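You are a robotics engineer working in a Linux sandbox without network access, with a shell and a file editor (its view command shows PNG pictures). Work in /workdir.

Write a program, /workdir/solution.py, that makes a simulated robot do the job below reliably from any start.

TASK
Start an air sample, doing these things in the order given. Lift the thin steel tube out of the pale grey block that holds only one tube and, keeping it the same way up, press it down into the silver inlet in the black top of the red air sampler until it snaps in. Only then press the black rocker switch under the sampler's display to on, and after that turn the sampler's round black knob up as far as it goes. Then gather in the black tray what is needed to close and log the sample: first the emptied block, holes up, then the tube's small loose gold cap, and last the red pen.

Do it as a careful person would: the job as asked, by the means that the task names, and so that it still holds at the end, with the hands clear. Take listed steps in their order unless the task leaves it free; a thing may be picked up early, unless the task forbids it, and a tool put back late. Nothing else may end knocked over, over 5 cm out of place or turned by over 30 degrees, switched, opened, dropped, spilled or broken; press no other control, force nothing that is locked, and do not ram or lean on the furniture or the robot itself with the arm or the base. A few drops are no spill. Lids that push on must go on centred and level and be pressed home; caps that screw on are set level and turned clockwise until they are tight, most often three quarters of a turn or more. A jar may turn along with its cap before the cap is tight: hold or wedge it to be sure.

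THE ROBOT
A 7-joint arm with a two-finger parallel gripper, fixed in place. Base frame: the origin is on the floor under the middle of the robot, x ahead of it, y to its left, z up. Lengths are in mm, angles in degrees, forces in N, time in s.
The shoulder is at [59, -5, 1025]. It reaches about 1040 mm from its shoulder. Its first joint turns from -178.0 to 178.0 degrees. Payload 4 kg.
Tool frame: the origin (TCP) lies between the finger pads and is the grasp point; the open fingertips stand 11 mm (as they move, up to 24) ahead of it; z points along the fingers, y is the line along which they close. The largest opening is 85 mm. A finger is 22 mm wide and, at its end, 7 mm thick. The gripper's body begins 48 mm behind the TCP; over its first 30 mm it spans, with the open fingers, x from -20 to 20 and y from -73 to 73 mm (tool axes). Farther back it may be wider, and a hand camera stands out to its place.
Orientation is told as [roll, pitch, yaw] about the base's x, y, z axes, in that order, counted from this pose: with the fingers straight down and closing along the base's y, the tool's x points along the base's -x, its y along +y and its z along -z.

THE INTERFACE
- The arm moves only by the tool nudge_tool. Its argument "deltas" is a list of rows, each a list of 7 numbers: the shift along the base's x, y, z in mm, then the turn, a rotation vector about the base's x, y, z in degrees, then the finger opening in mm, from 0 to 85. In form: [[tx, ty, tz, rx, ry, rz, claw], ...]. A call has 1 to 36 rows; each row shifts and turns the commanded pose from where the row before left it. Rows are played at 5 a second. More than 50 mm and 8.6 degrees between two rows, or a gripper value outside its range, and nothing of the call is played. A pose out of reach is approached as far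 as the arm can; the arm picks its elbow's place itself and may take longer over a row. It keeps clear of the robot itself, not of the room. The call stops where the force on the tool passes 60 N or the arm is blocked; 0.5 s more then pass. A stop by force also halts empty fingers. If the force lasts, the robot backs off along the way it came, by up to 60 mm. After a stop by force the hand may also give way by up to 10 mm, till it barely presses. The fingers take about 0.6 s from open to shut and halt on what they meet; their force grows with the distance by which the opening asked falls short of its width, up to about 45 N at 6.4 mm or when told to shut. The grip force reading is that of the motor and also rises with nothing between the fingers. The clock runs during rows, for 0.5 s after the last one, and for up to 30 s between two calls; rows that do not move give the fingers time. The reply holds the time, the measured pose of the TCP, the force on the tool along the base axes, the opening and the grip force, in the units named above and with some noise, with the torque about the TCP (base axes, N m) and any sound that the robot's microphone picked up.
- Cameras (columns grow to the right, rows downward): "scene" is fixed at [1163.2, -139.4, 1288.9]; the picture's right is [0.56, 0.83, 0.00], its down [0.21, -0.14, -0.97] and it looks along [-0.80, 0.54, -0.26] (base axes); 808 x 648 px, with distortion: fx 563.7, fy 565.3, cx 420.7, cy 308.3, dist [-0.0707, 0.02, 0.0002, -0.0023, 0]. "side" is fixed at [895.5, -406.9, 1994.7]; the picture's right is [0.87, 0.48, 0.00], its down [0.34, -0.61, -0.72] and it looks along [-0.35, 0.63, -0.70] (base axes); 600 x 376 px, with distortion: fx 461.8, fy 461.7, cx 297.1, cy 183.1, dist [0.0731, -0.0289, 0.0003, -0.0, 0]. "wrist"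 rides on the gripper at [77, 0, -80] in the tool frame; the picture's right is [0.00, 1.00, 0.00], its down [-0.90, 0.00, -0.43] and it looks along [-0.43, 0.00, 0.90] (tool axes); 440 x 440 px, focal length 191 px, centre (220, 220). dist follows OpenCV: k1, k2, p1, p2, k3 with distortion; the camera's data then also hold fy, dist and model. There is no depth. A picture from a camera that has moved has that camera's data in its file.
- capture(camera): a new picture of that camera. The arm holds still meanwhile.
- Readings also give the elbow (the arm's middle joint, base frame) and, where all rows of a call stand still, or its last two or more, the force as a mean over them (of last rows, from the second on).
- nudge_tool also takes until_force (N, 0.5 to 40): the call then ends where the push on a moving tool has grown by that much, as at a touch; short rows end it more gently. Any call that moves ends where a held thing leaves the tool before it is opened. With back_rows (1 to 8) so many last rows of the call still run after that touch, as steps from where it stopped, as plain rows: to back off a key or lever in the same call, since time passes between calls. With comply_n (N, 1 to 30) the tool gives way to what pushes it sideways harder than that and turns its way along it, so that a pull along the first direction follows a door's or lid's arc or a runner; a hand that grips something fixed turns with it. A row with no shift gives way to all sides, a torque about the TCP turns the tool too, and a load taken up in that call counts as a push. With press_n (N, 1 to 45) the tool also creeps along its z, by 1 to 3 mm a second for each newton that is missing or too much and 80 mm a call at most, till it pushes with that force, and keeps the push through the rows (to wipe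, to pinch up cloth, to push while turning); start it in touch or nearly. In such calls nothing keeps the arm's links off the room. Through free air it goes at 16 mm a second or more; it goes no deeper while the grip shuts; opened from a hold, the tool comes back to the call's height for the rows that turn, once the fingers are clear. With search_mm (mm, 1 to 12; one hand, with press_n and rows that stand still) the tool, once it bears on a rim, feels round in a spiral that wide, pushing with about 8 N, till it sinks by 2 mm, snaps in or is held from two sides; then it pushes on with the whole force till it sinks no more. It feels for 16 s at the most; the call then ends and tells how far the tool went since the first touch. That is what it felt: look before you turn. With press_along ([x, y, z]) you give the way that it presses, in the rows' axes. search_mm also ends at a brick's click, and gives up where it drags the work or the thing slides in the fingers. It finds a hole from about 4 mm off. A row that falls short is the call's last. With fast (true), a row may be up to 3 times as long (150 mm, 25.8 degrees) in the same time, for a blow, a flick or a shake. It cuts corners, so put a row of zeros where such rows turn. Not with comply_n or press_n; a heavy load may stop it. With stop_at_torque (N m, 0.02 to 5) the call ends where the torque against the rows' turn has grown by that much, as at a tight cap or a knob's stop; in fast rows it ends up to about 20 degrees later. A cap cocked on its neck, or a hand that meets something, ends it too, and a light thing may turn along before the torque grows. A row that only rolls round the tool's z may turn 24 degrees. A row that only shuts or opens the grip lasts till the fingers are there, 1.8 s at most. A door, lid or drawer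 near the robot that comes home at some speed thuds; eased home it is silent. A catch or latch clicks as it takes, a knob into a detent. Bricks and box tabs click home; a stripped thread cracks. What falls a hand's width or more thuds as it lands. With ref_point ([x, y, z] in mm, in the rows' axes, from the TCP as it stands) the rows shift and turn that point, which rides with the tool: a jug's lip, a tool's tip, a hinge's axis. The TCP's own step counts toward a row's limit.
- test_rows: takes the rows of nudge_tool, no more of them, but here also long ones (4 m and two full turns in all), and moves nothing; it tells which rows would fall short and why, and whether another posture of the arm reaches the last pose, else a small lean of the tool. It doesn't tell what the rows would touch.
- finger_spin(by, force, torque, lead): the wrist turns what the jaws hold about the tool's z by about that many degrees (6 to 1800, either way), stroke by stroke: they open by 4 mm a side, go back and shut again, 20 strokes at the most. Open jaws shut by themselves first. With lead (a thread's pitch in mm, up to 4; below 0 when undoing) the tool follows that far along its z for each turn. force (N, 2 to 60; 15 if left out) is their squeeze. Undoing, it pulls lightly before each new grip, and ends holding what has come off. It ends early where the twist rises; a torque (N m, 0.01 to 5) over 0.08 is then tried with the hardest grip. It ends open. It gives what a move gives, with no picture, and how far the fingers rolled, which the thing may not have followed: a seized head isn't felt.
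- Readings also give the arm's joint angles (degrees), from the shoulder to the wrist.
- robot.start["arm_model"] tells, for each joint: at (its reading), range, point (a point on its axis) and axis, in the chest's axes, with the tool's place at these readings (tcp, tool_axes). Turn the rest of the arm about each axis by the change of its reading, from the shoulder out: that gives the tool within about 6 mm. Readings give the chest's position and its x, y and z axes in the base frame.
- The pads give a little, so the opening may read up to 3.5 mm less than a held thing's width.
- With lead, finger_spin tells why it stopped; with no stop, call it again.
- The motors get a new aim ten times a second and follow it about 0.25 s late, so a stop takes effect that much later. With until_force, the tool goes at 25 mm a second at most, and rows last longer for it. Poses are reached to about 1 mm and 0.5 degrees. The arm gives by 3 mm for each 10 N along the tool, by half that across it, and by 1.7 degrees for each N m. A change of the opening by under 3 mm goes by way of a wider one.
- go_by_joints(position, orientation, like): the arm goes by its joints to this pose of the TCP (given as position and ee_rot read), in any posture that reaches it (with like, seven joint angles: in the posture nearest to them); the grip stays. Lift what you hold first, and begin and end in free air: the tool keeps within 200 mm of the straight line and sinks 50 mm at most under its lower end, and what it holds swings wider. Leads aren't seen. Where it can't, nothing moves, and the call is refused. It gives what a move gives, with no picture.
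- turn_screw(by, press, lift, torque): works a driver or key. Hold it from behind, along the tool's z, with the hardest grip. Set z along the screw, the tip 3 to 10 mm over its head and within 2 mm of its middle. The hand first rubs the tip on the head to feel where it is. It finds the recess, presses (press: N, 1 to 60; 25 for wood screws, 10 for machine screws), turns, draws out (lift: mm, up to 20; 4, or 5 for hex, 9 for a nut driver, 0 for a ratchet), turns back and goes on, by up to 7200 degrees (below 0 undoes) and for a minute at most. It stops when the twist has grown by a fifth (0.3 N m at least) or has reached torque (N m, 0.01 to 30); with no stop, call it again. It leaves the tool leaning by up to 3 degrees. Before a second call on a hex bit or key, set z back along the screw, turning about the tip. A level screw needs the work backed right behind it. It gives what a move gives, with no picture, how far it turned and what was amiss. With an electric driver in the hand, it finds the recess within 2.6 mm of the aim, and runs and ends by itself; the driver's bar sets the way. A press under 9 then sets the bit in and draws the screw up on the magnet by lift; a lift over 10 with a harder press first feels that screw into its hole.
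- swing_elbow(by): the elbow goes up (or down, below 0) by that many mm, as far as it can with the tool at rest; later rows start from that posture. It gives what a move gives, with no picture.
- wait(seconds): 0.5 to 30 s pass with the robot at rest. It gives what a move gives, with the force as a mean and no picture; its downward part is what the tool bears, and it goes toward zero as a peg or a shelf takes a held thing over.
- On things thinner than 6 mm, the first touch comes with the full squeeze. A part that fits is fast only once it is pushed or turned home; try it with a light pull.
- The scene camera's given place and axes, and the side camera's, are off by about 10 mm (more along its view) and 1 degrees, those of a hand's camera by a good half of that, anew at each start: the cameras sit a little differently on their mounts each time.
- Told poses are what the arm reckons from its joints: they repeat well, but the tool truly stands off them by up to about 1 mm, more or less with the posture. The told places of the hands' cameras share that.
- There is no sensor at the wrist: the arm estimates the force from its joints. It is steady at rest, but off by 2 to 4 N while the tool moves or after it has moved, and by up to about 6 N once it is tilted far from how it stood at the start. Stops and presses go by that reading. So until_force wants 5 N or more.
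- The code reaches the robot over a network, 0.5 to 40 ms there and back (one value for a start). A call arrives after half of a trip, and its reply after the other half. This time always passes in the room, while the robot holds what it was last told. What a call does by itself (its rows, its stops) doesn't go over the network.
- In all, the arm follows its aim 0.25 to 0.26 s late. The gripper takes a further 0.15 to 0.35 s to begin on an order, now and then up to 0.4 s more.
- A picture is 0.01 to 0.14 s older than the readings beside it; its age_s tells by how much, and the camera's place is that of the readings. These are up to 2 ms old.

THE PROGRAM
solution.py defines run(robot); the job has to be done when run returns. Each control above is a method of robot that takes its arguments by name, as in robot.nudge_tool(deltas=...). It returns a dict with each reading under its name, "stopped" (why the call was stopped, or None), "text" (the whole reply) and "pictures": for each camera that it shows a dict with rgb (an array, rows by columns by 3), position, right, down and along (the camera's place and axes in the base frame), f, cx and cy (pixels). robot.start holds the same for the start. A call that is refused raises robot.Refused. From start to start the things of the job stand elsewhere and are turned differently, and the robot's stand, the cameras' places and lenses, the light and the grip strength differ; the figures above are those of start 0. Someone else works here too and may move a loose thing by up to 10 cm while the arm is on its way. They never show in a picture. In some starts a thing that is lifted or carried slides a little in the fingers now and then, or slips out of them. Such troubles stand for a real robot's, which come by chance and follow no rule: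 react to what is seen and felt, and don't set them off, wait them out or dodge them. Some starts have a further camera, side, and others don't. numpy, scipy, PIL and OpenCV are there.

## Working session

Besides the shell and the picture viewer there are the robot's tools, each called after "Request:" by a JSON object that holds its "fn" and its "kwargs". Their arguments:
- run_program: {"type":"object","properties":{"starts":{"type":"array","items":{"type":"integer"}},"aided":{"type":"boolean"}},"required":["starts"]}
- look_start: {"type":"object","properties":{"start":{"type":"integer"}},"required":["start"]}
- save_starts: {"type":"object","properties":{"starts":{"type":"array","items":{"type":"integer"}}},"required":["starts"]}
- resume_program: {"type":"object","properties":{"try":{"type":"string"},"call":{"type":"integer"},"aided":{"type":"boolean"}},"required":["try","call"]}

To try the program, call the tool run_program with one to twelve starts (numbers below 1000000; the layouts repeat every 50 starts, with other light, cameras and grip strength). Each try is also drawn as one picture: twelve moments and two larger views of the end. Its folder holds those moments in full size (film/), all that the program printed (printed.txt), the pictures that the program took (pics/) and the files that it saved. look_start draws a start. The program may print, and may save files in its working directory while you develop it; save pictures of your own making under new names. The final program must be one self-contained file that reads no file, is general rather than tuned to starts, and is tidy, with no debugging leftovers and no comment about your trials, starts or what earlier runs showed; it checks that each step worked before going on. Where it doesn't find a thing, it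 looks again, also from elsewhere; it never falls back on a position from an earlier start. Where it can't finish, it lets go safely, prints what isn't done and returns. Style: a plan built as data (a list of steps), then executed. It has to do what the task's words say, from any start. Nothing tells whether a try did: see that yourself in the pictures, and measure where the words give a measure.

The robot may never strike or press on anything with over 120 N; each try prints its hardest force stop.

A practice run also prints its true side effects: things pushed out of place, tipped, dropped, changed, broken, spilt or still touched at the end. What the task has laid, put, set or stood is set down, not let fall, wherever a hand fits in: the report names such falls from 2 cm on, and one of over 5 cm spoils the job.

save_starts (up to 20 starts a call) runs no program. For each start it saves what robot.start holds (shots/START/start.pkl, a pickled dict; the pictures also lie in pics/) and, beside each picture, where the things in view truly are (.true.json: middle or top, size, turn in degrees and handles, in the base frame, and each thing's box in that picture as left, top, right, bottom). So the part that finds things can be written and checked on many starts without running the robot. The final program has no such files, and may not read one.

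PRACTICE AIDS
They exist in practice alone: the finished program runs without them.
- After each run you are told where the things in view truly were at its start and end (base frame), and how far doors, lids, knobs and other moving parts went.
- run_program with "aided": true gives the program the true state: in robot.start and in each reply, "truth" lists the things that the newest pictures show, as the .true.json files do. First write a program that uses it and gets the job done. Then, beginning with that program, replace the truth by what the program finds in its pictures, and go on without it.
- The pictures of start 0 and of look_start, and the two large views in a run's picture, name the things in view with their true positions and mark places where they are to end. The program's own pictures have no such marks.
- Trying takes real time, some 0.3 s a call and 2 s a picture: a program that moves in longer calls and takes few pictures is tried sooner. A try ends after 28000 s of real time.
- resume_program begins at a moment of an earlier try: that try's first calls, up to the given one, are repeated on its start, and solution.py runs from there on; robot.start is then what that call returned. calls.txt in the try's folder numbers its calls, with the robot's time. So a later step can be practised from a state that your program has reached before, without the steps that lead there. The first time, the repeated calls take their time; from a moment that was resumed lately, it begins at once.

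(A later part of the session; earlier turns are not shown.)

View /workdir/dev/a.png

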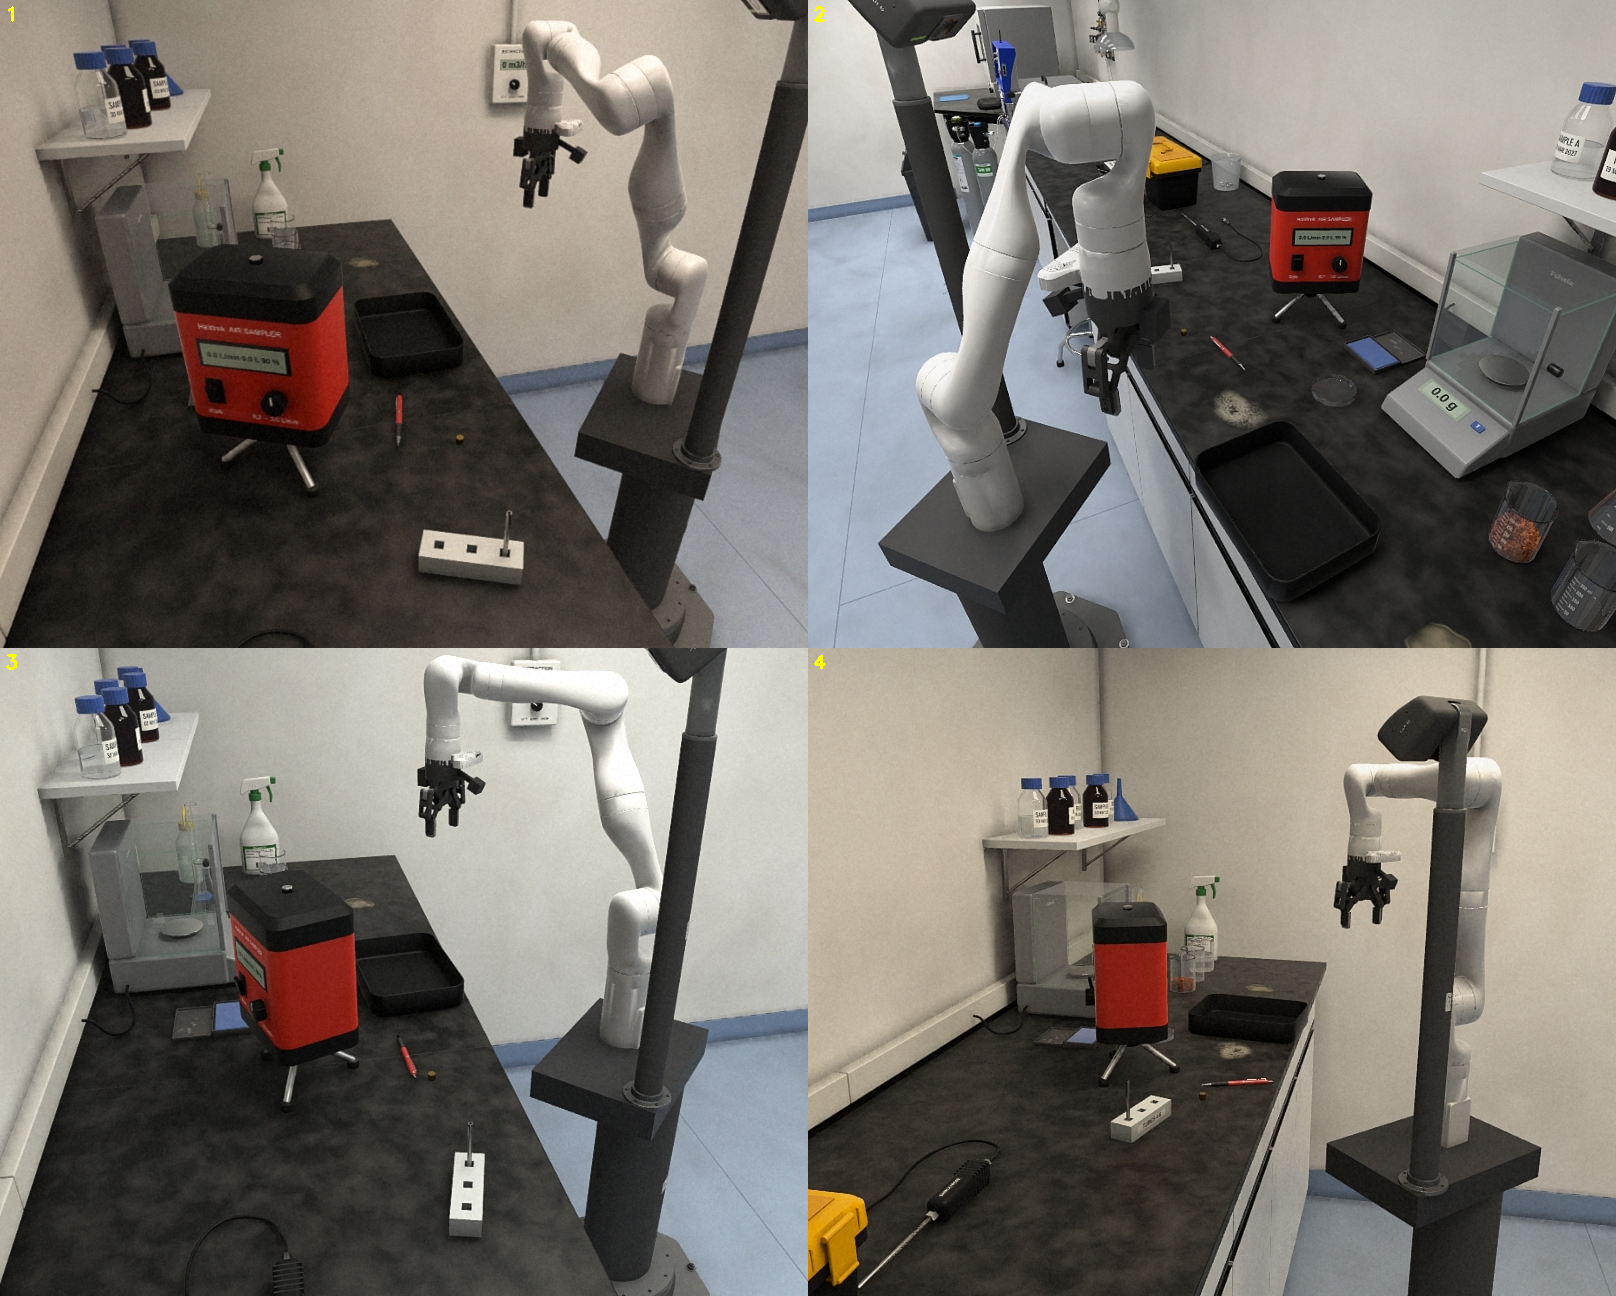

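View /workdir/dev/b.png

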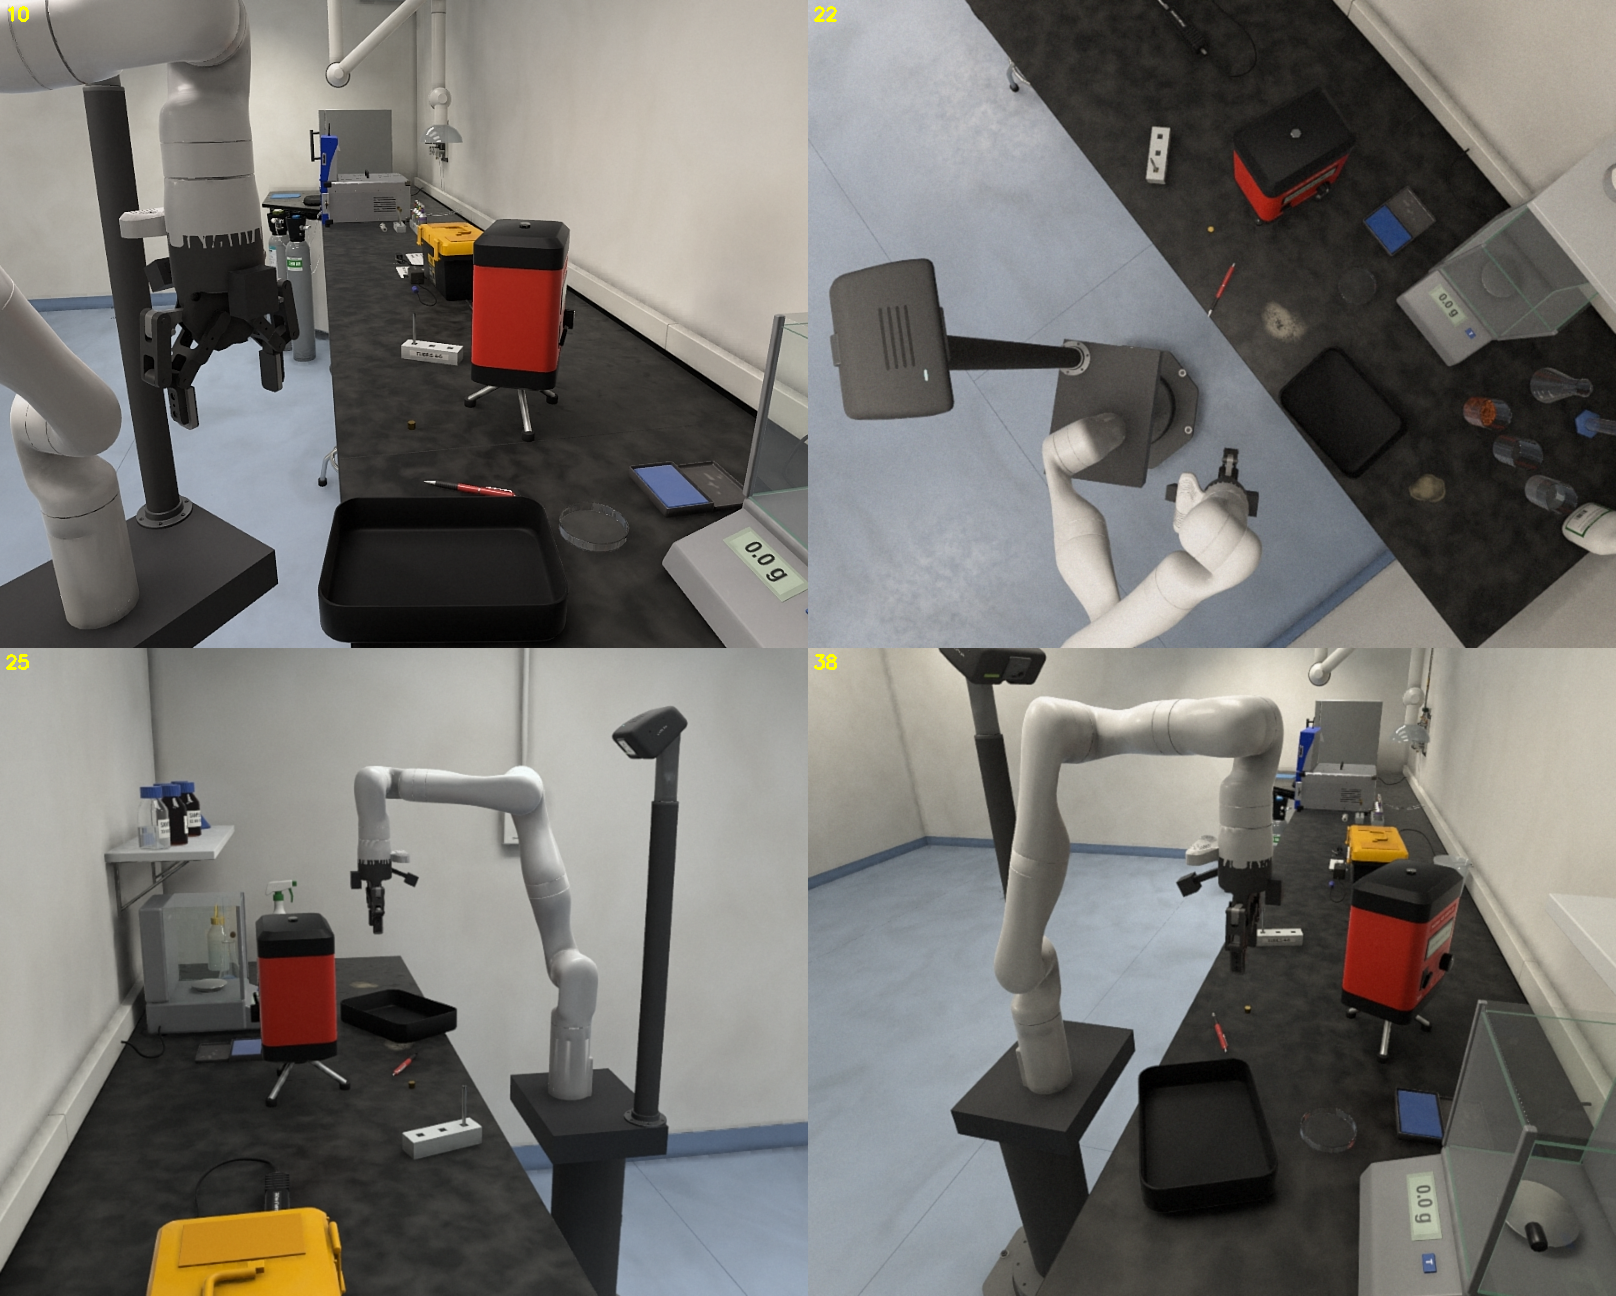

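View /workdir/dev/c.png

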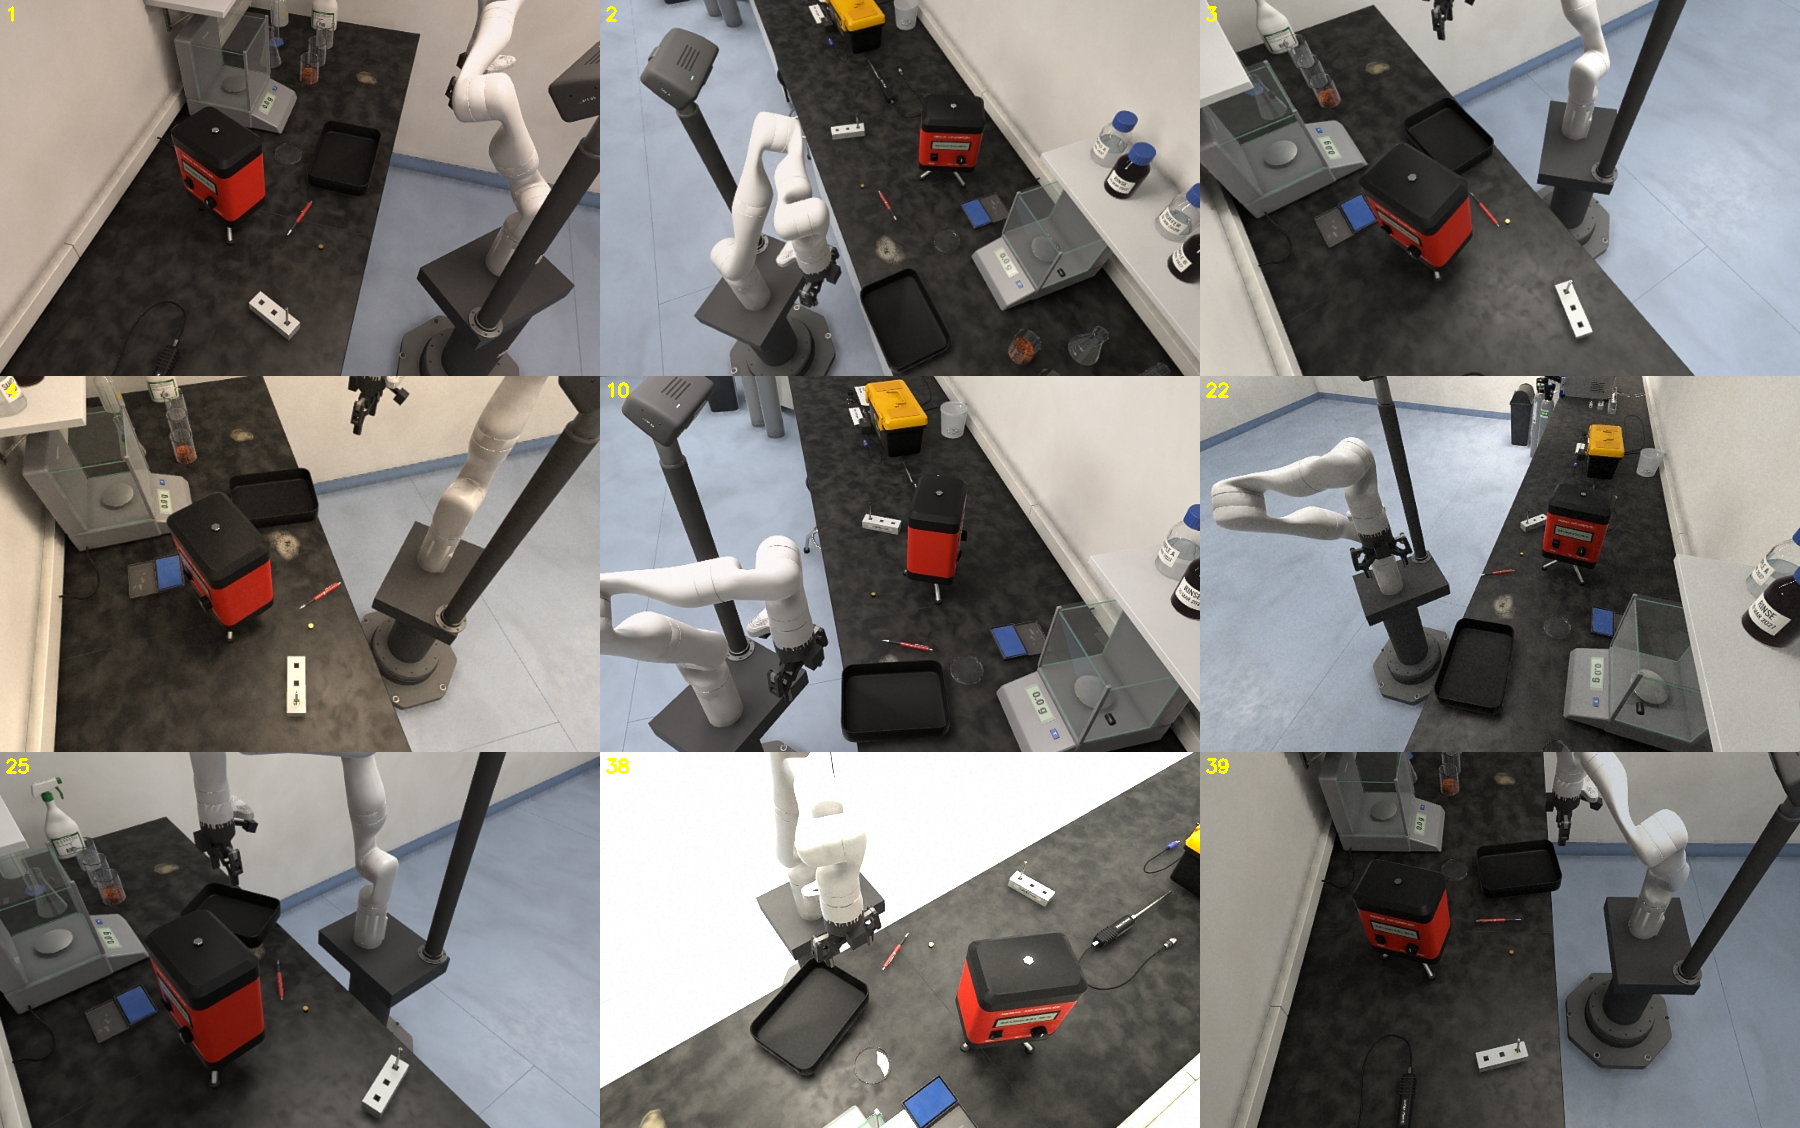

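```bash
cd /workdir && cat > dev/base.py <<'E'
import numpy as np, cv2, pickle, time
from scipy.spatial.transform import Rotation as Rot
R0 = np.diag([-1.0, 1.0, -1.0])
Z = np.array([0, 0, 1.0])
def unit(v):
    v = np.asarray(v, float); return v / np.linalg.norm(v)
def rz(a): return Rot.from_euler('z', a, degrees=True).as_matrix()
def rv(axis, a): return Rot.from_rotvec(unit(axis) * a, degrees=True).as_matrix()
def down(yaw): return rz(yaw) @ R0
def frame(z, x):
    z = unit(z); x = unit(x - np.dot(x, z) * z); return np.column_stack([x, np.cross(z, x), z])
class Arm:
    def __init__(s, robot):
        s.r = robot; s.grip = 85.0; s.take(robot.start); s.log=[]
    def take(s, rep):
        s.rep = rep
        s.p = np.array(rep['position'], float)
        s.R = Rot.from_euler('xyz', rep['ee_rot'], degrees=True).as_matrix() @ R0
        s.q = np.array(rep['joint angles'])
        return rep
    def show(s, tag=''):
        r = s.rep
        print(tag, 't', r['t'], 'p', r['position'], 'rot', r['ee_rot'], 'F', r['ft_force'], 'T', r['torque'], 'w', r['width'], r['grasp_force'], 'q', r['joint angles'], 'stop', r['stopped'], list(r.get('pictures', {})))
        extra = [l for l in r['text'].split('\n') if l.split(':')[0] not in ('t','position','ee_rot','ft_force','torque','width','grasp_force','joint angles','elbow','chest position','chest axes')]
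        if extra: print('    ', extra)
    def rows(s, p, R=None, step=40, astep=8, grip=None):
        if grip is not None: s.grip = grip
        d = np.asarray(p, float) - s.p
        w = np.zeros(3) if R is None else Rot.from_matrix(R @ s.R.T).as_rotvec(degrees=True)
        n = max(1, int(np.ceil(max(np.linalg.norm(d) / step, np.linalg.norm(w) / astep))))
        return [[*map(float, d / n), *map(float, w / n), float(s.grip)]] * n
    def move(s, p, R=None, step=40, astep=8, grip=None, **kw):
        rows = s.rows(p, R, step, astep, grip)
        for i in range(0, len(rows), 36):
            s.take(s.r.nudge_tool(deltas=rows[i:i + 36], **kw))
            if s.rep['stopped']: break
        return s.rep
    def hand(s, w, n=1):
        s.grip = w
        return s.take(s.r.nudge_tool(deltas=[[0, 0, 0, 0, 0, 0, float(w)]] * n))
    def joints(s, p, R, like=None):
        e = Rot.from_matrix(R @ R0.T).as_euler('xyz', degrees=True)
        kw = {} if like is None else dict(like=[float(x) for x in like])
        return s.take(s.r.go_by_joints(position=[float(x) for x in p], orientation=[float(x) for x in e], **kw))
    def snap(s, tag, cam='wrist'):
        rep = s.take(s.r.capture(camera=cam))
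        s.log.append((tag, cam, rep))
        pickle.dump(s.log, open('log.pkl', 'wb'))
        return rep['pictures'][cam]
def truth(rep):
    return {t['name']: t for t in rep.get('truth', []) if 'centre' in t}
E
cat > dev/e1.py <<'E'
def run(robot):
    a = Arm(robot); T = truth(robot.start)
    print(T)
    S = np.array(T['air sampler']['centre']); B = np.array(T['tube block']['centre'])
    C = np.array(T['tube cap']['centre']); P = np.array(T['pen']['centre'])
    n = -unit(T['flow knob']['axis'])
    t0=time.time()
    a.move([371, 0, 1300], down(60)); a.show('up'); print(time.time()-t0)
    a.move([300, 300, 1300], down(135)); a.show('up')
    a.snap('ov0'); a.show('snap')
    a.move([330, 400, 1300], down(225)); a.show('up')
    a.snap('ov1')
    a.move([S[0], S[1], 1300], down(225)); a.show('over')
    a.snap('top0')
    a.move([S[0], S[1], 1235], down(225)); a.show('over')
    a.snap('top1')
    a.move([S[0], S[1], 1300], down(225))
    a.move([B[0], B[1], 1300], down(225)); a.show('over')
    a.move([B[0], B[1], 1050], down(225)); a.show('overblock')
    a.snap('b0')
    a.move([B[0], B[1], 980], down(225)); a.show('overblock')
    a.snap('b1')
    a.move([B[0], B[1], 980], down(167)); a.show('overblock')
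    a.snap('b2')
    a.move([C[0], C[1], 1000], down(225)); a.show('c')
    a.snap('c0')
    a.move([C[0], C[1], 900], down(225)); a.show('c')
    a.snap('c1')
    a.move([P[0], P[1], 950], down(225)); a.show('p')
    a.snap('p0')
    a.move([587, 211, 1050], down(200)); a.show('t')
    a.snap('t0')
    K = np.array(T['flow knob']['centre']); W = np.array(T['sampler switch']['centre'])
    M = (K + W) / 2
    a.move(M + n * 200 + Z * 80, down(200)); a.show('f')
    a.move(M + n * 120 , frame(-n - Z * 0.3, Z)); a.show('f')
    a.snap('f0')
    a.move(K + n * 50 , frame(-n - Z * 0.1, Z)); a.show('f')
    a.snap('f1'); a.snap('f1s', 'scene')
    a.move(W + n * 50 , frame(-n - Z * 0.1, Z)); a.show('f')
    a.snap('f2')
    a.hand(0); a.show('shut')
    a.snap('f3')
E
cat dev/base.py dev/e1.py > solution.py
```

```text
(no output)
```

Request:
{"fn": "run_program", "kwargs": {"starts": [0], "aided": true}}

```text
start 0: the program crashed; ended at 3 s after 3 calls; force stops 0; side effects: sampler knob was not taken as far as it goes; picture: runs/003_start0/film.png
truly, at the start (base frame, mm): air sampler middle [541.0, 667.0, 1025.0], turned -21.0 degrees; sampler switch middle [461.0, 600.0, 1026.0], turned to -11.0 degrees (shut -11.0, open 11.0); flow knob middle [544.0, 565.0, 1026.0], turned to -0.0 degrees (shut 0.0, open 180.0); tube block middle [307.0, 624.0, 867.0], turned -103.0 degrees; black tray top [587.0, 211.0, 854.0], turned -56.0 degrees; tube cap middle [297.0, 481.0, 858.0], turned -45.0 degrees; pen middle [364.0, 320.0, 857.0], turned 51.0 degrees; black tray middle [587.0, 211.0, 877.0], turned -56.0 degrees
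truly, at the end (base frame, mm): air sampler middle [541.0, 667.0, 1025.0], turned -21.0 degrees; sampler switch middle [461.0, 600.0, 1026.0], turned to -11.0 degrees (shut -11.0, open 11.0); flow knob middle [544.0, 565.0, 1026.0], turned to -0.0 degrees (shut 0.0, open 180.0); tube block middle [307.0, 624.0, 867.0], turned -103.0 degrees; black tray top [587.0, 211.0, 854.0], turned -56.0 degrees; tube cap middle [297.0, 481.0, 858.0], turned -45.0 degrees; pen middle [364.0, 320.0, 857.0], turned 51.0 degrees
truly, parts that move: sampler switch turns from -11 (shut) to 11 (open) degrees: -11 at the start, -11 to -11 on the way, -11 at the end; flow knob turns from 0 (shut) to 180 (open) degrees: -0 at the start, -0 to -0 on the way, -0 at the end
': 'air sampler', 'centre': [541.0, 667.0, 1025.0], 'size': [198.0, 169.0, 346.0], 'yaw': -21.0, 'tilt': 0, 'foot_top_z': [852.0, 1198.0]}, 'sampler switch': {'name': 'sampler switch', 'centre': [461.0, 600.0, 1026.0], 'moves': 'turns', 'axis': [-0.93, 0.36, 0.0], 'pivot': [462.0, 602.0, 1026.0], 'now': -11.0, 'shut_open': [-11.0, 11.0]}, 'flow knob': {'name': 'flow knob', 'centre': [544.0, 565.0, 1026.0], 'handles': [[544.0, 564.0, 1026.0]], 'moves': 'turns', 'axis': [0.36, 0.93, 0.0], 'pivot': [547.0, 573.0, 1026.0], 'now': -0.0, 'shut_open': [0.0, 180.0]}, 'tube block': {'name': 'tube block', 'centre': [307.0, 624.0, 867.0], 'size': [130.0, 42.0, 30.0], 'yaw': -103.0, 'tilt': 0, 'foot_top_z': [852.0, 882.0]}, 'tube cap': {'name': 'tube cap', 'centre': [297.0, 481.0, 858.0], 'size': [13.0, 11.0, 12.0], 'yaw': -45.0, 'tilt': 0, 'foot_top_z': [852.0, 864.0]}, 'pen': {'name': 'pen', 'centre': [364.0, 320.0, 857.0], 'size': [142.0, 12.0, 10.0], 'yaw': 51.0, 'tilt': 0, 'foot_top_z': [852.0, 862.0]}, 'black tray': {'name':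 'black tray', 'centre': [587.0, 211.0, 877.0], 'size': [260.0, 190.0, 50.0], 'yaw': -56.0, 'tilt': 0, 'foot_top_z': [852.0, 902.0]}}
up t 2.2 p [370.4, -4.1, 1281.1] rot [-0.3, 0.1, 53.9] F [0.4, -0.7, -0.7] T [-0.07, 0.11, -0.01] w 85.1 0.1 q [-2.6, 4.3, -2.1, 58.0, 0.4, 117.5, -125.4] stop None []
     ['out of reach, approached as far as the arm can: row 8 (row 8: joint 6 at its end (1 is at the shoulder); short by 19.0 mm and 6.0 degrees)', "joints allow a turn about the tool's z of: [50.0, -300.0]"]
2.1765835285186768
up t 3.3 p [353.2, 69.4, 1283.0] rot [-0.3, -0.1, 73.6] F [1.5, -0.1, 0.1] T [-0.19, 0.27, 0.06] w 85.1 0.0 q [5.1, 3.3, -9.0, 58.7, 0.7, 117.7, -120.2] stop None []
     ['out of reach, approached as far as the arm can: row 3 (row 3: joint 6 at its end (1 is at the shoulder); short by 10.0 mm and 2.0 degrees)', "joints allow a turn about the tool's z of: [50.0, -290.0]"]
Traceback (most recent call last):
  File "solution.py", line 61, in run
    a.snap('ov0'); a.show('snap')
    ~~~~~~^^^^^^^
  File "solution.py", line 46, in snap
    rep = s.take(s.r.capture(camera=cam))
  File "solution.py", line 17, in take
    s.p = np.array(rep['position'], float)
                   ~~~^^^^^^^^^^^^
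KeyError: 'position'
```

```bash
cd /workdir && ls -R runs | head -30; cat runs/003_start0/calls.txt | cut -c1-300; cat > dev/kin.py <<'E'
import numpy as np, pickle
def skew(a): return np.array([[0,-a[2],a[1]],[a[2],0,-a[0]],[-a[1],a[0],0]])
class Kin:
    def __init__(s, start):
        m = start['arm_model']; c = np.array(start['chest position'])
        s.at = np.array(m['at']); s.lim = np.array(m['range'])
        s.pt = np.array(m['point']) + c; s.ax = np.array(m['axis']); s.ax /= np.linalg.norm(s.ax,axis=1)[:,None]
        s.tcp = np.array(m['tcp']) + c; s.R = np.array(m['tool_axes']).T
        s.K = [skew(a) for a in s.ax]
    def fk(s, q):
        R = np.eye(3); t = np.zeros(3); P = []; A = []
        for i, a in enumerate(np.radians(np.asarray(q) - s.at)):
            P.append(R @ s.pt[i] + t); A.append(R @ s.ax[i])
            Ri = np.eye(3) + np.sin(a) * s.K[i] + (1 - np.cos(a)) * s.K[i] @ s.K[i]
            t = t + R @ (s.pt[i] - Ri @ s.pt[i]); R = R @ Ri
        return R @ s.tcp + t, R @ s.R, np.array(P), np.array(A)
if __name__=='__main__':
    for i in (0,3,25):
        st = pickle.load(open(f'shots/{i}/start.pkl','rb')); k = Kin(st)
        print(st['joint angles'], st['elbow'])
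        p,R,P,A = k.fk(np.zeros(7)); print(np.round(p,1), np.round(R,3), np.round(P,1), np.round(A,3), sep='\n')
    print(k.fk([5.1, 3.3, -9.0, 58.7, 0.7, 117.7, -120.2])[0])
E
python3 dev/kin.py; python3 -c "
import pickle
for i in range(40):
    s=pickle.load(open(f'shots/{i}/start.pkl','rb')); w=s['pictures']['wrist']; print(i,s['joint angles'],w['f'],w['cx'],w['cy'],w['rgb'].shape,w.get('dist'), (w['position']-s['position']).round(1), w['along'])
"
```

```text
runs:
003_start0

runs/003_start0:
calls.txt
film
film.png
pics
printed.txt
solution.py

runs/003_start0/film:
00_0s.png
01_0s.png
02_0s.png
03_0s.png
04_0s.png
05_0s.png
06_3s.png
07_3s.png
08_3s.png
09_3s.png
10_3s.png
11_3s.png

runs/003_start0/pics:
000_scene.json
000_scene.png
000_side.json
000_side.png
1 2.2 s nudge_tool
2 3.3 s nudge_tool
3 3.3 s capture
[-6.6, 0.0, 1.5, 91.3, 0.0, 88.7, -171.9] [58.9, -4.8, 1446.0]
[6.0100e+01 1.2000e+00 2.0695e+03]
[[-1. -0. -0.]
 [ 0. -1. -0.]
 [-0. -0.  1.]]
[[ 6.0000e+01 -1.0000e-01  8.9650e+02]
 [ 6.0000e+01 -5.4000e+00  1.0249e+03]
 [ 6.0000e+01 -1.1900e+01  1.2353e+03]
 [ 6.0000e+01 -5.5000e+00  1.4457e+03]
 [ 6.0100e+01  9.0000e-01  1.6541e+03]
 [ 6.0100e+01  1.1000e+00  1.7600e+03]
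 [ 6.0100e+01  1.2000e+00  1.9274e+03]]
[[ 0.  0.  1.]
 [ 0.  1.  0.]
 [ 0.  0. -1.]
 [ 0.  1. -0.]
 [ 0.  0. -1.]
 [ 0.  1. -0.]
 [ 0.  0. -1.]]
[-31.7, 26.8, -60.2, 69.2, 23.1, 96.1, 157.1] [213.0, -105.0, 1402.9]
[6.0000e+01 1.2000e+00 2.0694e+03]
[[-1.  0. -0.]
 [-0. -1. -0.]
 [-0. -0.  1.]]
[[ 6.0200e+01  0.0000e+00  8.9640e+02]
 [ 6.0200e+01 -5.4000e+00  1.0248e+03]
 [ 6.0100e+01 -1.1800e+01  1.2352e+03]
 [ 6.0200e+01 -5.4000e+00  1.4455e+03]
 [ 6.0100e+01  9.0000e-01  1.6540e+03]
 [ 6.0000e+01  1.1000e+00  1.7599e+03]
 [ 6.0000e+01  1.2000e+00  1.9274e+03]]
[[ 0.  0.  1.]
 [ 0.  1.  0.]
 [ 0.  0. -1.]
 [-0.  1.  0.]
 [ 0.  0. -1.]
 [-0.  1.  0.]
 [ 0.  0. -1.]]
[5.4, 17.9, 27.2, 71.2, -7.9, 92.5, -159.7] [192.0, 5.8, 1424.0]
[6.0000e+01 1.3000e+00 2.0695e+03]
[[-1. -0. -0.]
 [-0. -1.  0.]
 [-0.  0.  1.]]
[[ 6.0000e+01  0.0000e+00  8.9640e+02]
 [ 6.0000e+01 -5.4000e+00  1.0248e+03]
 [ 6.0000e+01 -1.1800e+01  1.2352e+03]
 [ 5.9900e+01 -5.4000e+00  1.4456e+03]
 [ 5.9900e+01  1.0000e+00  1.6541e+03]
 [ 6.0000e+01  1.2000e+00  1.7600e+03]
 [ 6.0000e+01  1.4000e+00  1.9274e+03]]
[[ 0.  0.  1.]
 [ 0.  1.  0.]
 [ 0. -0. -1.]
 [ 0.  1.  0.]
 [ 0. -0. -1.]
 [ 0.  1. -0.]
 [ 0. -0. -1.]]
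[ 353.2989007    69.28914723 1283.23570486]
0 [-6.6, 0.0, 1.5, 91.3, 0.0, 88.7, -171.9] 191.4 220.0 220.0 (440, 440, 3) None [-76.9   0.1  80. ] [ 0.4314  0.0018 -0.9022]
1 [68.1, 32.8, 117.9, 92.9, -29.3, 102.1, -132.7] 191.4 220.0 220.0 (440, 440, 3) None [-76.9  -0.2  80.1] [ 0.4309 -0.0027 -0.9025]
2 [68.7, 33.0, 118.0, 92.9, -29.5, 102.3, -133.1] 191.4 220.0 220.0 (440, 440, 3) None [-76.9  -0.5  80. ] [ 0.429   0.0013 -0.9033]
3 [-31.7, 26.8, -60.2, 69.2, 23.1, 96.1, 157.1] 191.4 220.0 220.0 (440, 440, 3) None [-76.8  -0.2  80.3] [ 0.4305  0.002  -0.9026]
4 [-7.3, 0.0, 0.2, 91.3, 0.0, 88.7, -172.5] 191.4 220.0 220.0 (440, 440, 3) None [-77.    0.   80.2] [ 0.4282 -0.0011 -0.9037]
5 [-31.4, 26.7, -60.1, 69.2, 23.1, 96.2, 156.8] 191.4 220.0 220.0 (440, 440, 3) None [-76.7   0.1  80.1] [ 4.294e-01  4.000e-04 -9.031e-01]
6 [67.9, 29.1, 115.3, 92.8, -26.6, 99.5, -134.3] 191.4 220.0 220.0 (440, 440, 3) None [-77.2  -0.1  79.8] [ 4.313e-01 -4.000e-04 -9.022e-01]
7 [-6.9, 0.0, -1.2, 91.2, 0.0, 88.8, -174.3] 191.4 220.0 220.0 (440, 440, 3) None [-76.9  -0.2  80.1] [ 4.306e-01  6.000e-04 -9.025e-01]
8 [73.6, 35.1, 119.6, 92.9, -31.0, 103.9, -137.1] 191.4 220.0 220.0 (440, 440, 3) None [-77.2  -0.3  80.2] [ 4.318e-01  2.000e-04 -9.020e-01]
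9 [111.4, -27.9, 69.7, 93.0, 26.4, 96.7, 139.2] 191.4 220.0 220.0 (440, 440, 3) None [-77.1   0.2  80.1] [ 0.4306 -0.0021 -0.9025]
10 [111.0, -30.2, 68.3, 93.0, 28.4, 98.2, 138.6] 191.4 220.0 220.0 (440, 440, 3) None [-77.2  -0.1  80. ] [ 0.4328 -0.0041 -0.9015]
11 [110.9, -33.1, 66.6, 92.8, 30.6, 100.1, 137.7] 191.4 220.0 220.0 (440, 440, 3) None [-77.   -0.1  80.1] [ 4.307e-01 -3.000e-04 -9.026e-01]
12 [-11.0, 0.1, -4.3, 91.2, 0.0, 88.7, -173.3] 191.4 220.0 220.0 (440, 440, 3) None [-77.3  -0.3  80.2] [ 0.4315  0.001  -0.9022]
13 [81.1, -7.4, 74.1, 92.9, 7.1, 89.1, 172.8] 191.4 220.0 220.0 (440, 440, 3) None [-77.1  -0.1  80.2] [ 0.4298  0.0021 -0.903 ]
14 [-72.2, 24.3, -100.6, 89.8, 23.8, 94.5, 152.6] 191.4 220.0 220.0 (440, 440, 3) None [-76.6  -0.6  80.2] [ 0.4289  0.004  -0.9033]
15 [111.4, -28.4, 69.4, 93.0, 26.8, 97.0, 139.0] 191.4 220.0 220.0 (440, 440, 3) None [-77.    0.1  80.3] [ 0.4307 -0.0028 -0.9025]
16 [-115.9, -32.3, -67.5, 89.9, -30.4, 101.8, -134.8] 191.4 220.0 220.0 (440, 440, 3) None [-76.6  -0.1  80. ] [ 0.4326  0.0021 -0.9016]
17 [-35.8, 27.4, -61.9, 69.1, 24.1, 96.4, 159.8] 191.4 220.0 220.0 (440, 440, 3) None [-77.2  -0.3  80. ] [ 4.312e-01  7.000e-04 -9.022e-01]
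18 [111.5, -32.6, 66.9, 92.9, 30.2, 99.7, 137.3] 191.4 220.0 220.0 (440, 440, 3) None [-76.8   0.1  80.1] [ 0.4312  0.     -0.9023]
19 [-34.5, 27.1, -61.2, 69.1, 23.7, 96.3, 159.0] 191.4 220.0 220.0 (440, 440, 3) None [-76.8   0.   80.1] [ 4.320e-01  4.000e-04 -9.018e-01]
20 [-30.0, 26.7, -59.9, 69.2, 23.0, 96.0, 155.5] 191.4 220.0 220.0 (440, 440, 3) None [-77.4  -0.2  80.1] [ 0.4328  0.0011 -0.9015]
21 [-110.7, -25.7, -73.1, 89.9, -24.7, 97.3, -144.1] 191.4 220.0 220.0 (440, 440, 3) None [-76.7   0.   80.1] [ 0.4294 -0.0017 -0.9031]
22 [-55.4, 46.6, -120.8, 90.1, 42.2, 111.9, 123.2] 191.4 220.0 220.0 (440, 440, 3) None [-76.7  -0.1  80. ] [ 0.4288 -0.0023 -0.9034]
23 [68.6, 32.9, 118.0, 92.8, -29.5, 102.4, -133.1] 191.4 220.0 220.0 (440, 440, 3) None [-77.1   0.2  80.3] [ 4.323e-01  8.000e-04 -9.018e-01]
24 [80.5, -7.0, 73.6, 92.9, 6.7, 89.1, 172.7] 191.4 220.0 220.0 (440, 440, 3) None [-77.    0.5  80.5] [ 4.313e-01 -2.000e-04 -9.022e-01]
25 [5.4, 17.9, 27.2, 71.2, -7.9, 92.5, -159.7] 191.4 220.0 220.0 (440, 440, 3) None [-77.1   0.2  79.9] [ 0.4335 -0.0023 -0.9011]
26 [69.0, 30.2, 116.2, 92.8, -27.3, 100.2, -134.7] 191.4 220.0 220.0 (440, 440, 3) None [-77.9   0.3  79.8] [ 0.4312 -0.0018 -0.9023]
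27 [-113.4, -26.8, -72.2, 89.9, -25.8, 98.0, -140.7] 191.4 220.0 220.0 (440, 440, 3) None [-77.2   0.1  80.2] [ 4.320e-01  6.000e-04 -9.019e-01]
28 [-1.3, 17.5, 18.4, 70.8, -5.5, 92.5, -161.3] 191.4 220.0 220.0 (440, 440, 3) None [-77.5   0.2  79.8] [ 4.311e-01 -7.000e-04 -9.022e-01]
29 [-112.5, -27.0, -72.0, 89.9, -25.9, 98.1, -141.4] 191.4 220.0 220.0 (440, 440, 3) None [-77.    0.2  80.5] [ 4.294e-01 -5.000e-04 -9.031e-01]
30 [2.0, 17.5, 19.4, 70.9, -5.7, 92.5, -163.7] 191.4 220.0 220.0 (440, 440, 3) None [-76.8  -0.2  80.4] [ 4.290e-01  3.000e-04 -9.033e-01]
31 [111.1, -32.9, 66.7, 92.9, 30.6, 100.1, 137.5] 191.4 220.0 220.0 (440, 440, 3) None [-76.7   0.4  80.3] [ 0.4308 -0.0049 -0.9025]
32 [-126.9, -36.1, -64.4, 89.8, -33.4, 104.8, -121.9] 191.4 220.0 220.0 (440, 440, 3) None [-77.2  -0.2  80. ] [ 0.431  -0.     -0.9023]
33 [111.3, -32.7, 66.8, 92.9, 30.3, 99.8, 137.4] 191.4 220.0 220.0 (440, 440, 3) None [-77.3   0.   80.1] [ 4.306e-01 -8.000e-04 -9.026e-01]
34 [2.1, 17.7, 23.7, 70.9, -7.0, 92.7, -159.7] 191.4 220.0 220.0 (440, 440, 3) None [-77.2  -0.2  80. ] [ 4.305e-01  4.000e-04 -9.026e-01]
35 [-114.2, -26.7, -72.3, 89.9, -25.6, 97.9, -139.9] 191.4 220.0 220.0 (440, 440, 3) None [-77.2   0.   79.9] [ 4.326e-01 -8.000e-04 -9.016e-01]
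36 [-7.1, 0.0, -0.5, 91.2, 0.0, 88.8, -173.3] 191.4 220.0 220.0 (440, 440, 3) None [-76.9  -0.2  80.2] [ 0.4312  0.0011 -0.9022]
37 [5.5, 17.9, 26.4, 71.0, -7.9, 92.8, -160.5] 191.4 220.0 220.0 (440, 440, 3) None [-76.6   0.1  80.3] [ 4.314e-01  3.000e-04 -9.022e-01]
38 [6.2, 18.0, 26.6, 71.1, -7.8, 92.9, -161.0] 191.4 220.0 220.0 (440, 440, 3) None [-76.6  -0.2  80.6] [ 0.4267 -0.0018 -0.9044]
39 [-127.8, -35.5, -64.9, 89.8, -32.9, 104.4, -121.3] 191.4 220.0 220.0 (440, 440, 3) None [-77.   -0.1  80.1] [ 4.312e-01  2.000e-04 -9.023e-01]
```

```bash
cd /workdir && cat >> dev/base.py <<'E'
def Ry(a): return Rot.from_euler('y', a, degrees=True).as_matrix()
SH = np.array([60., 0, 1025]); L1, L2, L3 = 420.8, 314.3, 309.4
LIM = np.array([[-175, 175], [-126, 126], [-175, 175], [2, 145], [-175, 175], [-117, 117], [-175, 175.]])
def wrap(a): return (np.asarray(a) + 180) % 360 - 180
def ik(p, R, swivel=0.0, flip=1):
    W = p - R[:, 2] * L3; d = W - SH; D = np.linalg.norm(d); u = d / D
    c4 = (D * D - L1 * L1 - L2 * L2) / (2 * L1 * L2)
    if abs(c4) > 1: return None
    q4 = np.degrees(np.arccos(c4))
    a = (L1 * L1 - L2 * L2 + D * D) / (2 * D); h = np.sqrt(L1 * L1 - a * a)
    up = unit(Z - u * u[2]); E = SH + a * u + h * (rv(u, swivel) @ up)
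    e = (E - SH) / L1; f = (W - E) / L2
    out = []
    for s2 in (1, -1):
        q1 = np.degrees(np.arctan2(s2 * e[1], s2 * e[0])); q2 = s2 * np.degrees(np.arccos(e[2]))
        A = rz(q1) @ Ry(q2); g = A.T @ f
        q3 = -np.degrees(np.arctan2(g[1], g[0]))
        A = A @ rz(-q3) @ Ry(q4)
        M = A.T @ R @ np.diag([-1., -1, 1])
        q6 = flip * np.degrees(np.arccos(np.clip(M[2, 2], -1, 1)))
        q5 = -np.degrees(np.arctan2(flip * M[1, 2], flip * M[0, 2]))
        q7 = -np.degrees(np.arctan2(flip * M[2, 1], -flip * M[2, 0]))
        out.append(wrap([q1, q2, q3, q4, q5, q6, q7]))
    return min(out, key=lambda q: abs(q[2]))
def aim(az, tilt, cam=1):
    d = np.array([np.cos(np.radians(az)), np.sin(np.radians(az)), 0]); t = np.radians(tilt)
    return frame(d * np.sin(t) - Z * np.cos(t), cam * (d * np.cos(t) + Z * np.sin(t)))
def azim(p): return np.degrees(np.arctan2(p[1] - SH[1], p[0] - SH[0]))
def polar(az, r, z): return np.array([SH[0] + r * np.cos(np.radians(az)), r * np.sin(np.radians(az)), z])
E
sed -i "s/rep = s.take(s.r.capture(camera=cam))/rep = dict(s.r.capture(camera=cam)); rep['arm'] = {k: v for k, v in s.rep.items() if k != 'pictures'}/" dev/base.py
cat > dev/t.py <<'E'
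exec(open('dev/base.py').read())
import sys; sys.path.insert(0,'dev')
from kin import Kin
k=Kin(pickle.load(open('shots/0/start.pkl','rb')))
np.set_printoptions(precision=1,suppress=True)
for p,R in [(polar(30,450,1300),aim(30,45)),(polar(30,450,1250),aim(30,20)),(polar(30,350,1250),aim(30,30)),(polar(54,822,1280),aim(54,75)),(polar(68,670,930),aim(68,75)),(polar(68,560,930),aim(68,70)),(polar(68,670,900),aim(68,0))]:
  for sw in (0,30):
    for fl in (1,-1):
        q=ik(p,R,sw,fl)
        if q is None: print('none'); continue
        pp,RR,_,_=k.fk(q); print(sw,fl,q,pp-p,np.abs(RR-R).max().round(3))
E
python3 dev/t.py
```

```text
0 1 [ 30.  -10.    0.   85.4   0.   59.6   0. ] [-0.5  1.1 -0.2] 0.0
0 -1 [  30.   -10.     0.    85.4 -180.   -59.6 -180. ] [-0.2  0.5 -0.2] 0.0
30 1 [100.2 -17.8  44.   85.4  31.   65.9 -24.9] [0.9 8.9 2.3] 0.0
30 -1 [ 100.2  -17.8   44.    85.4 -149.   -65.9  155.1] [1.4 8.5 2.6] 0.0
0 1 [30.   6.2  0.  65.8  0.  88.1  0. ] [-0.6  1.1 -0.3] 0.0
0 -1 [  30.     6.2    0.    65.8 -180.   -88.1 -180. ] [-0.2  0.4 -0.2] 0.0
30 1 [-25.4  16.3 -81.4  65.8  23.8  91.9 -18. ] [-15.4  -3.6   3.3] 0.0
30 -1 [ -25.4   16.3  -81.4   65.8 -156.2  -91.9  162. ] [-14.9  -4.    3.4] 0.0
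0 1 [ 30.  -14.7   0.   88.9   0.   75.9   0. ] [-0.6  1.1 -0.3] 0.0
0 -1 [  30.   -14.7    0.    88.9 -180.   -75.9 -180. ] [-0.2  0.5 -0.2] 0.0
30 1 [ 88.7 -20.3  32.1  88.9  23.4  80.8 -23.7] [0.9 6.5 2. ] 0.0
30 -1 [  88.7  -20.3   32.1   88.9 -156.6  -80.8  156.3] [1.4 6.  2.2] 0.0
0 1 [54.  30.   0.  65.4  0.   9.6 -0. ] [-1.   0.8 -0.2] 0.0
0 -1 [  54.    30.     0.    65.4 -180.    -9.6  180. ] [-0.4  0.3 -0.2] 0.0
30 1 [ 30.7  35.5 -46.5  65.4  76.4  22.3 -54.1] [-5.1 -6.4  4.9] 0.0
30 -1 [  30.7   35.5  -46.5   65.4 -103.6  -22.3  125.9] [-4.7 -6.5  5.5] 0.0
0 1 [  68.    46.1    0.   121.4 -180.    62.5 -180. ] [-0.5  0.2 -0.2] 0.0
0 -1 [ 68.   46.1   0.  121.4   0.  -62.5   0. ] [-1.2  0.4 -0.2] 0.0
30 1 [  41.3   53.3  -38.5  121.4  173.    64.3 -147.6] [-2.1 -4.6  6. ] 0.0
30 -1 [ 41.3  53.3 -38.5 121.4  -7.  -64.3  32.4] [-2.6 -4.4  6.4] 0.0
0 1 [  68.    39.4    0.   140.2 -180.    69.6 -180. ] [-0.5  0.2 -0.2] 0.0
0 -1 [ 68.   39.4   0.  140.2   0.  -69.6   0. ] [-1.2  0.4 -0.2] 0.0
30 1 [  37.7   47.7  -42.5  140.2  168.5   72.7 -148.4] [-2.8 -5.6  6. ] 0.0
30 -1 [ 37.7  47.7 -42.5 140.2 -11.5 -72.7  31.6] [-3.4 -5.3  6.4] 0.0
0 1 [68.  58.3  0.  38.5 -0.  83.2  0. ] [-1.2  0.4 -0.3] 0.0
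0 -1 [  68.    58.3    0.    38.5 -180.   -83.2 -180. ] [-0.5  0.1 -0.2] 0.0
30 1 [ 58.7  60.7 -33.6  38.5  28.9  86.1 -10.9] [-1.1 -3.6  5.9] 0.0
30 -1 [  58.7   60.7  -33.6   38.5 -151.1  -86.1  169.1] [-0.5 -3.7  6. ] 0.0
```

```bash
cd /workdir && cat > dev/e1.py <<'E'
def run(robot):
    a = Arm(robot); T = truth(robot.start)
    S = np.array(T['air sampler']['centre']); B = np.array(T['tube block']['centre'])
    C = np.array(T['tube cap']['centre']); P = np.array(T['pen']['centre'])
    n = -unit(T['flow knob']['axis'])
    p, R = polar(0, 400, 1230), aim(0, 30)
    a.joints(p, R, ik(p, R)); a.show('home')
    for az in (10, 45, 80):
        a.move(polar(az, 450, 1300), aim(az, 55)); a.show('ov'); a.snap('ov%d' % az)
    print(a.log[-1][2].keys(), a.log[-1][2]['text'])
    az = azim(S)
    a.move([S[0], S[1], 1300], aim(az, 75)); a.show('over'); a.snap('top0')
    a.move([S[0], S[1], 1240], aim(az, 75)); a.show('over'); a.snap('top1')
    a.move([S[0], S[1], 1300], aim(az, 75))
    az = azim(B)
    a.move(polar(az, 500, 1250), aim(az, 45)); a.show('back')
    a.move([B[0], B[1], 1030], aim(az, 30)); a.show('overblock'); a.snap('b0')
    a.move([B[0], B[1], 980], aim(az, 30)); a.show('overblock'); a.snap('b1')
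    a.move(polar(az, 560, 940), aim(az, 70)); a.show('overblock'); a.snap('b2'); a.snap('b2s', 'scene')
    a.move(polar(az, 560, 1000), aim(az, 40))
    az = azim(C)
    a.move([C[0], C[1], 1000], aim(az, 0)); a.show('c'); a.snap('c0')
    a.move([C[0], C[1], 890], aim(az, 0)); a.show('c'); a.snap('c1')
    a.move([P[0], P[1], 950], aim(az, 0)); a.show('p'); a.snap('p0')
    a.move([587, 211, 1050], aim(20, 0)); a.show('t'); a.snap('t0')
    K = np.array(T['flow knob']['centre']); W = np.array(T['sampler switch']['centre'])
    M = (K + W) / 2
    a.move(M + n * 150 + Z * 40, frame(-n - Z * 1, Z)); a.show('f'); a.snap('f0')
    a.move(K + n * 50 , frame(-n - Z * 0.3, Z)); a.show('f')
    a.snap('f1'); a.snap('f1s', 'scene')
    a.move(W + n * 50 , frame(-n - Z * 0.3, Z)); a.show('f')
    a.snap('f2')
    a.hand(0); a.show('shut')
    a.snap('f3')
E
cat dev/base.py dev/e1.py > solution.py
```

```text
(no output)
```

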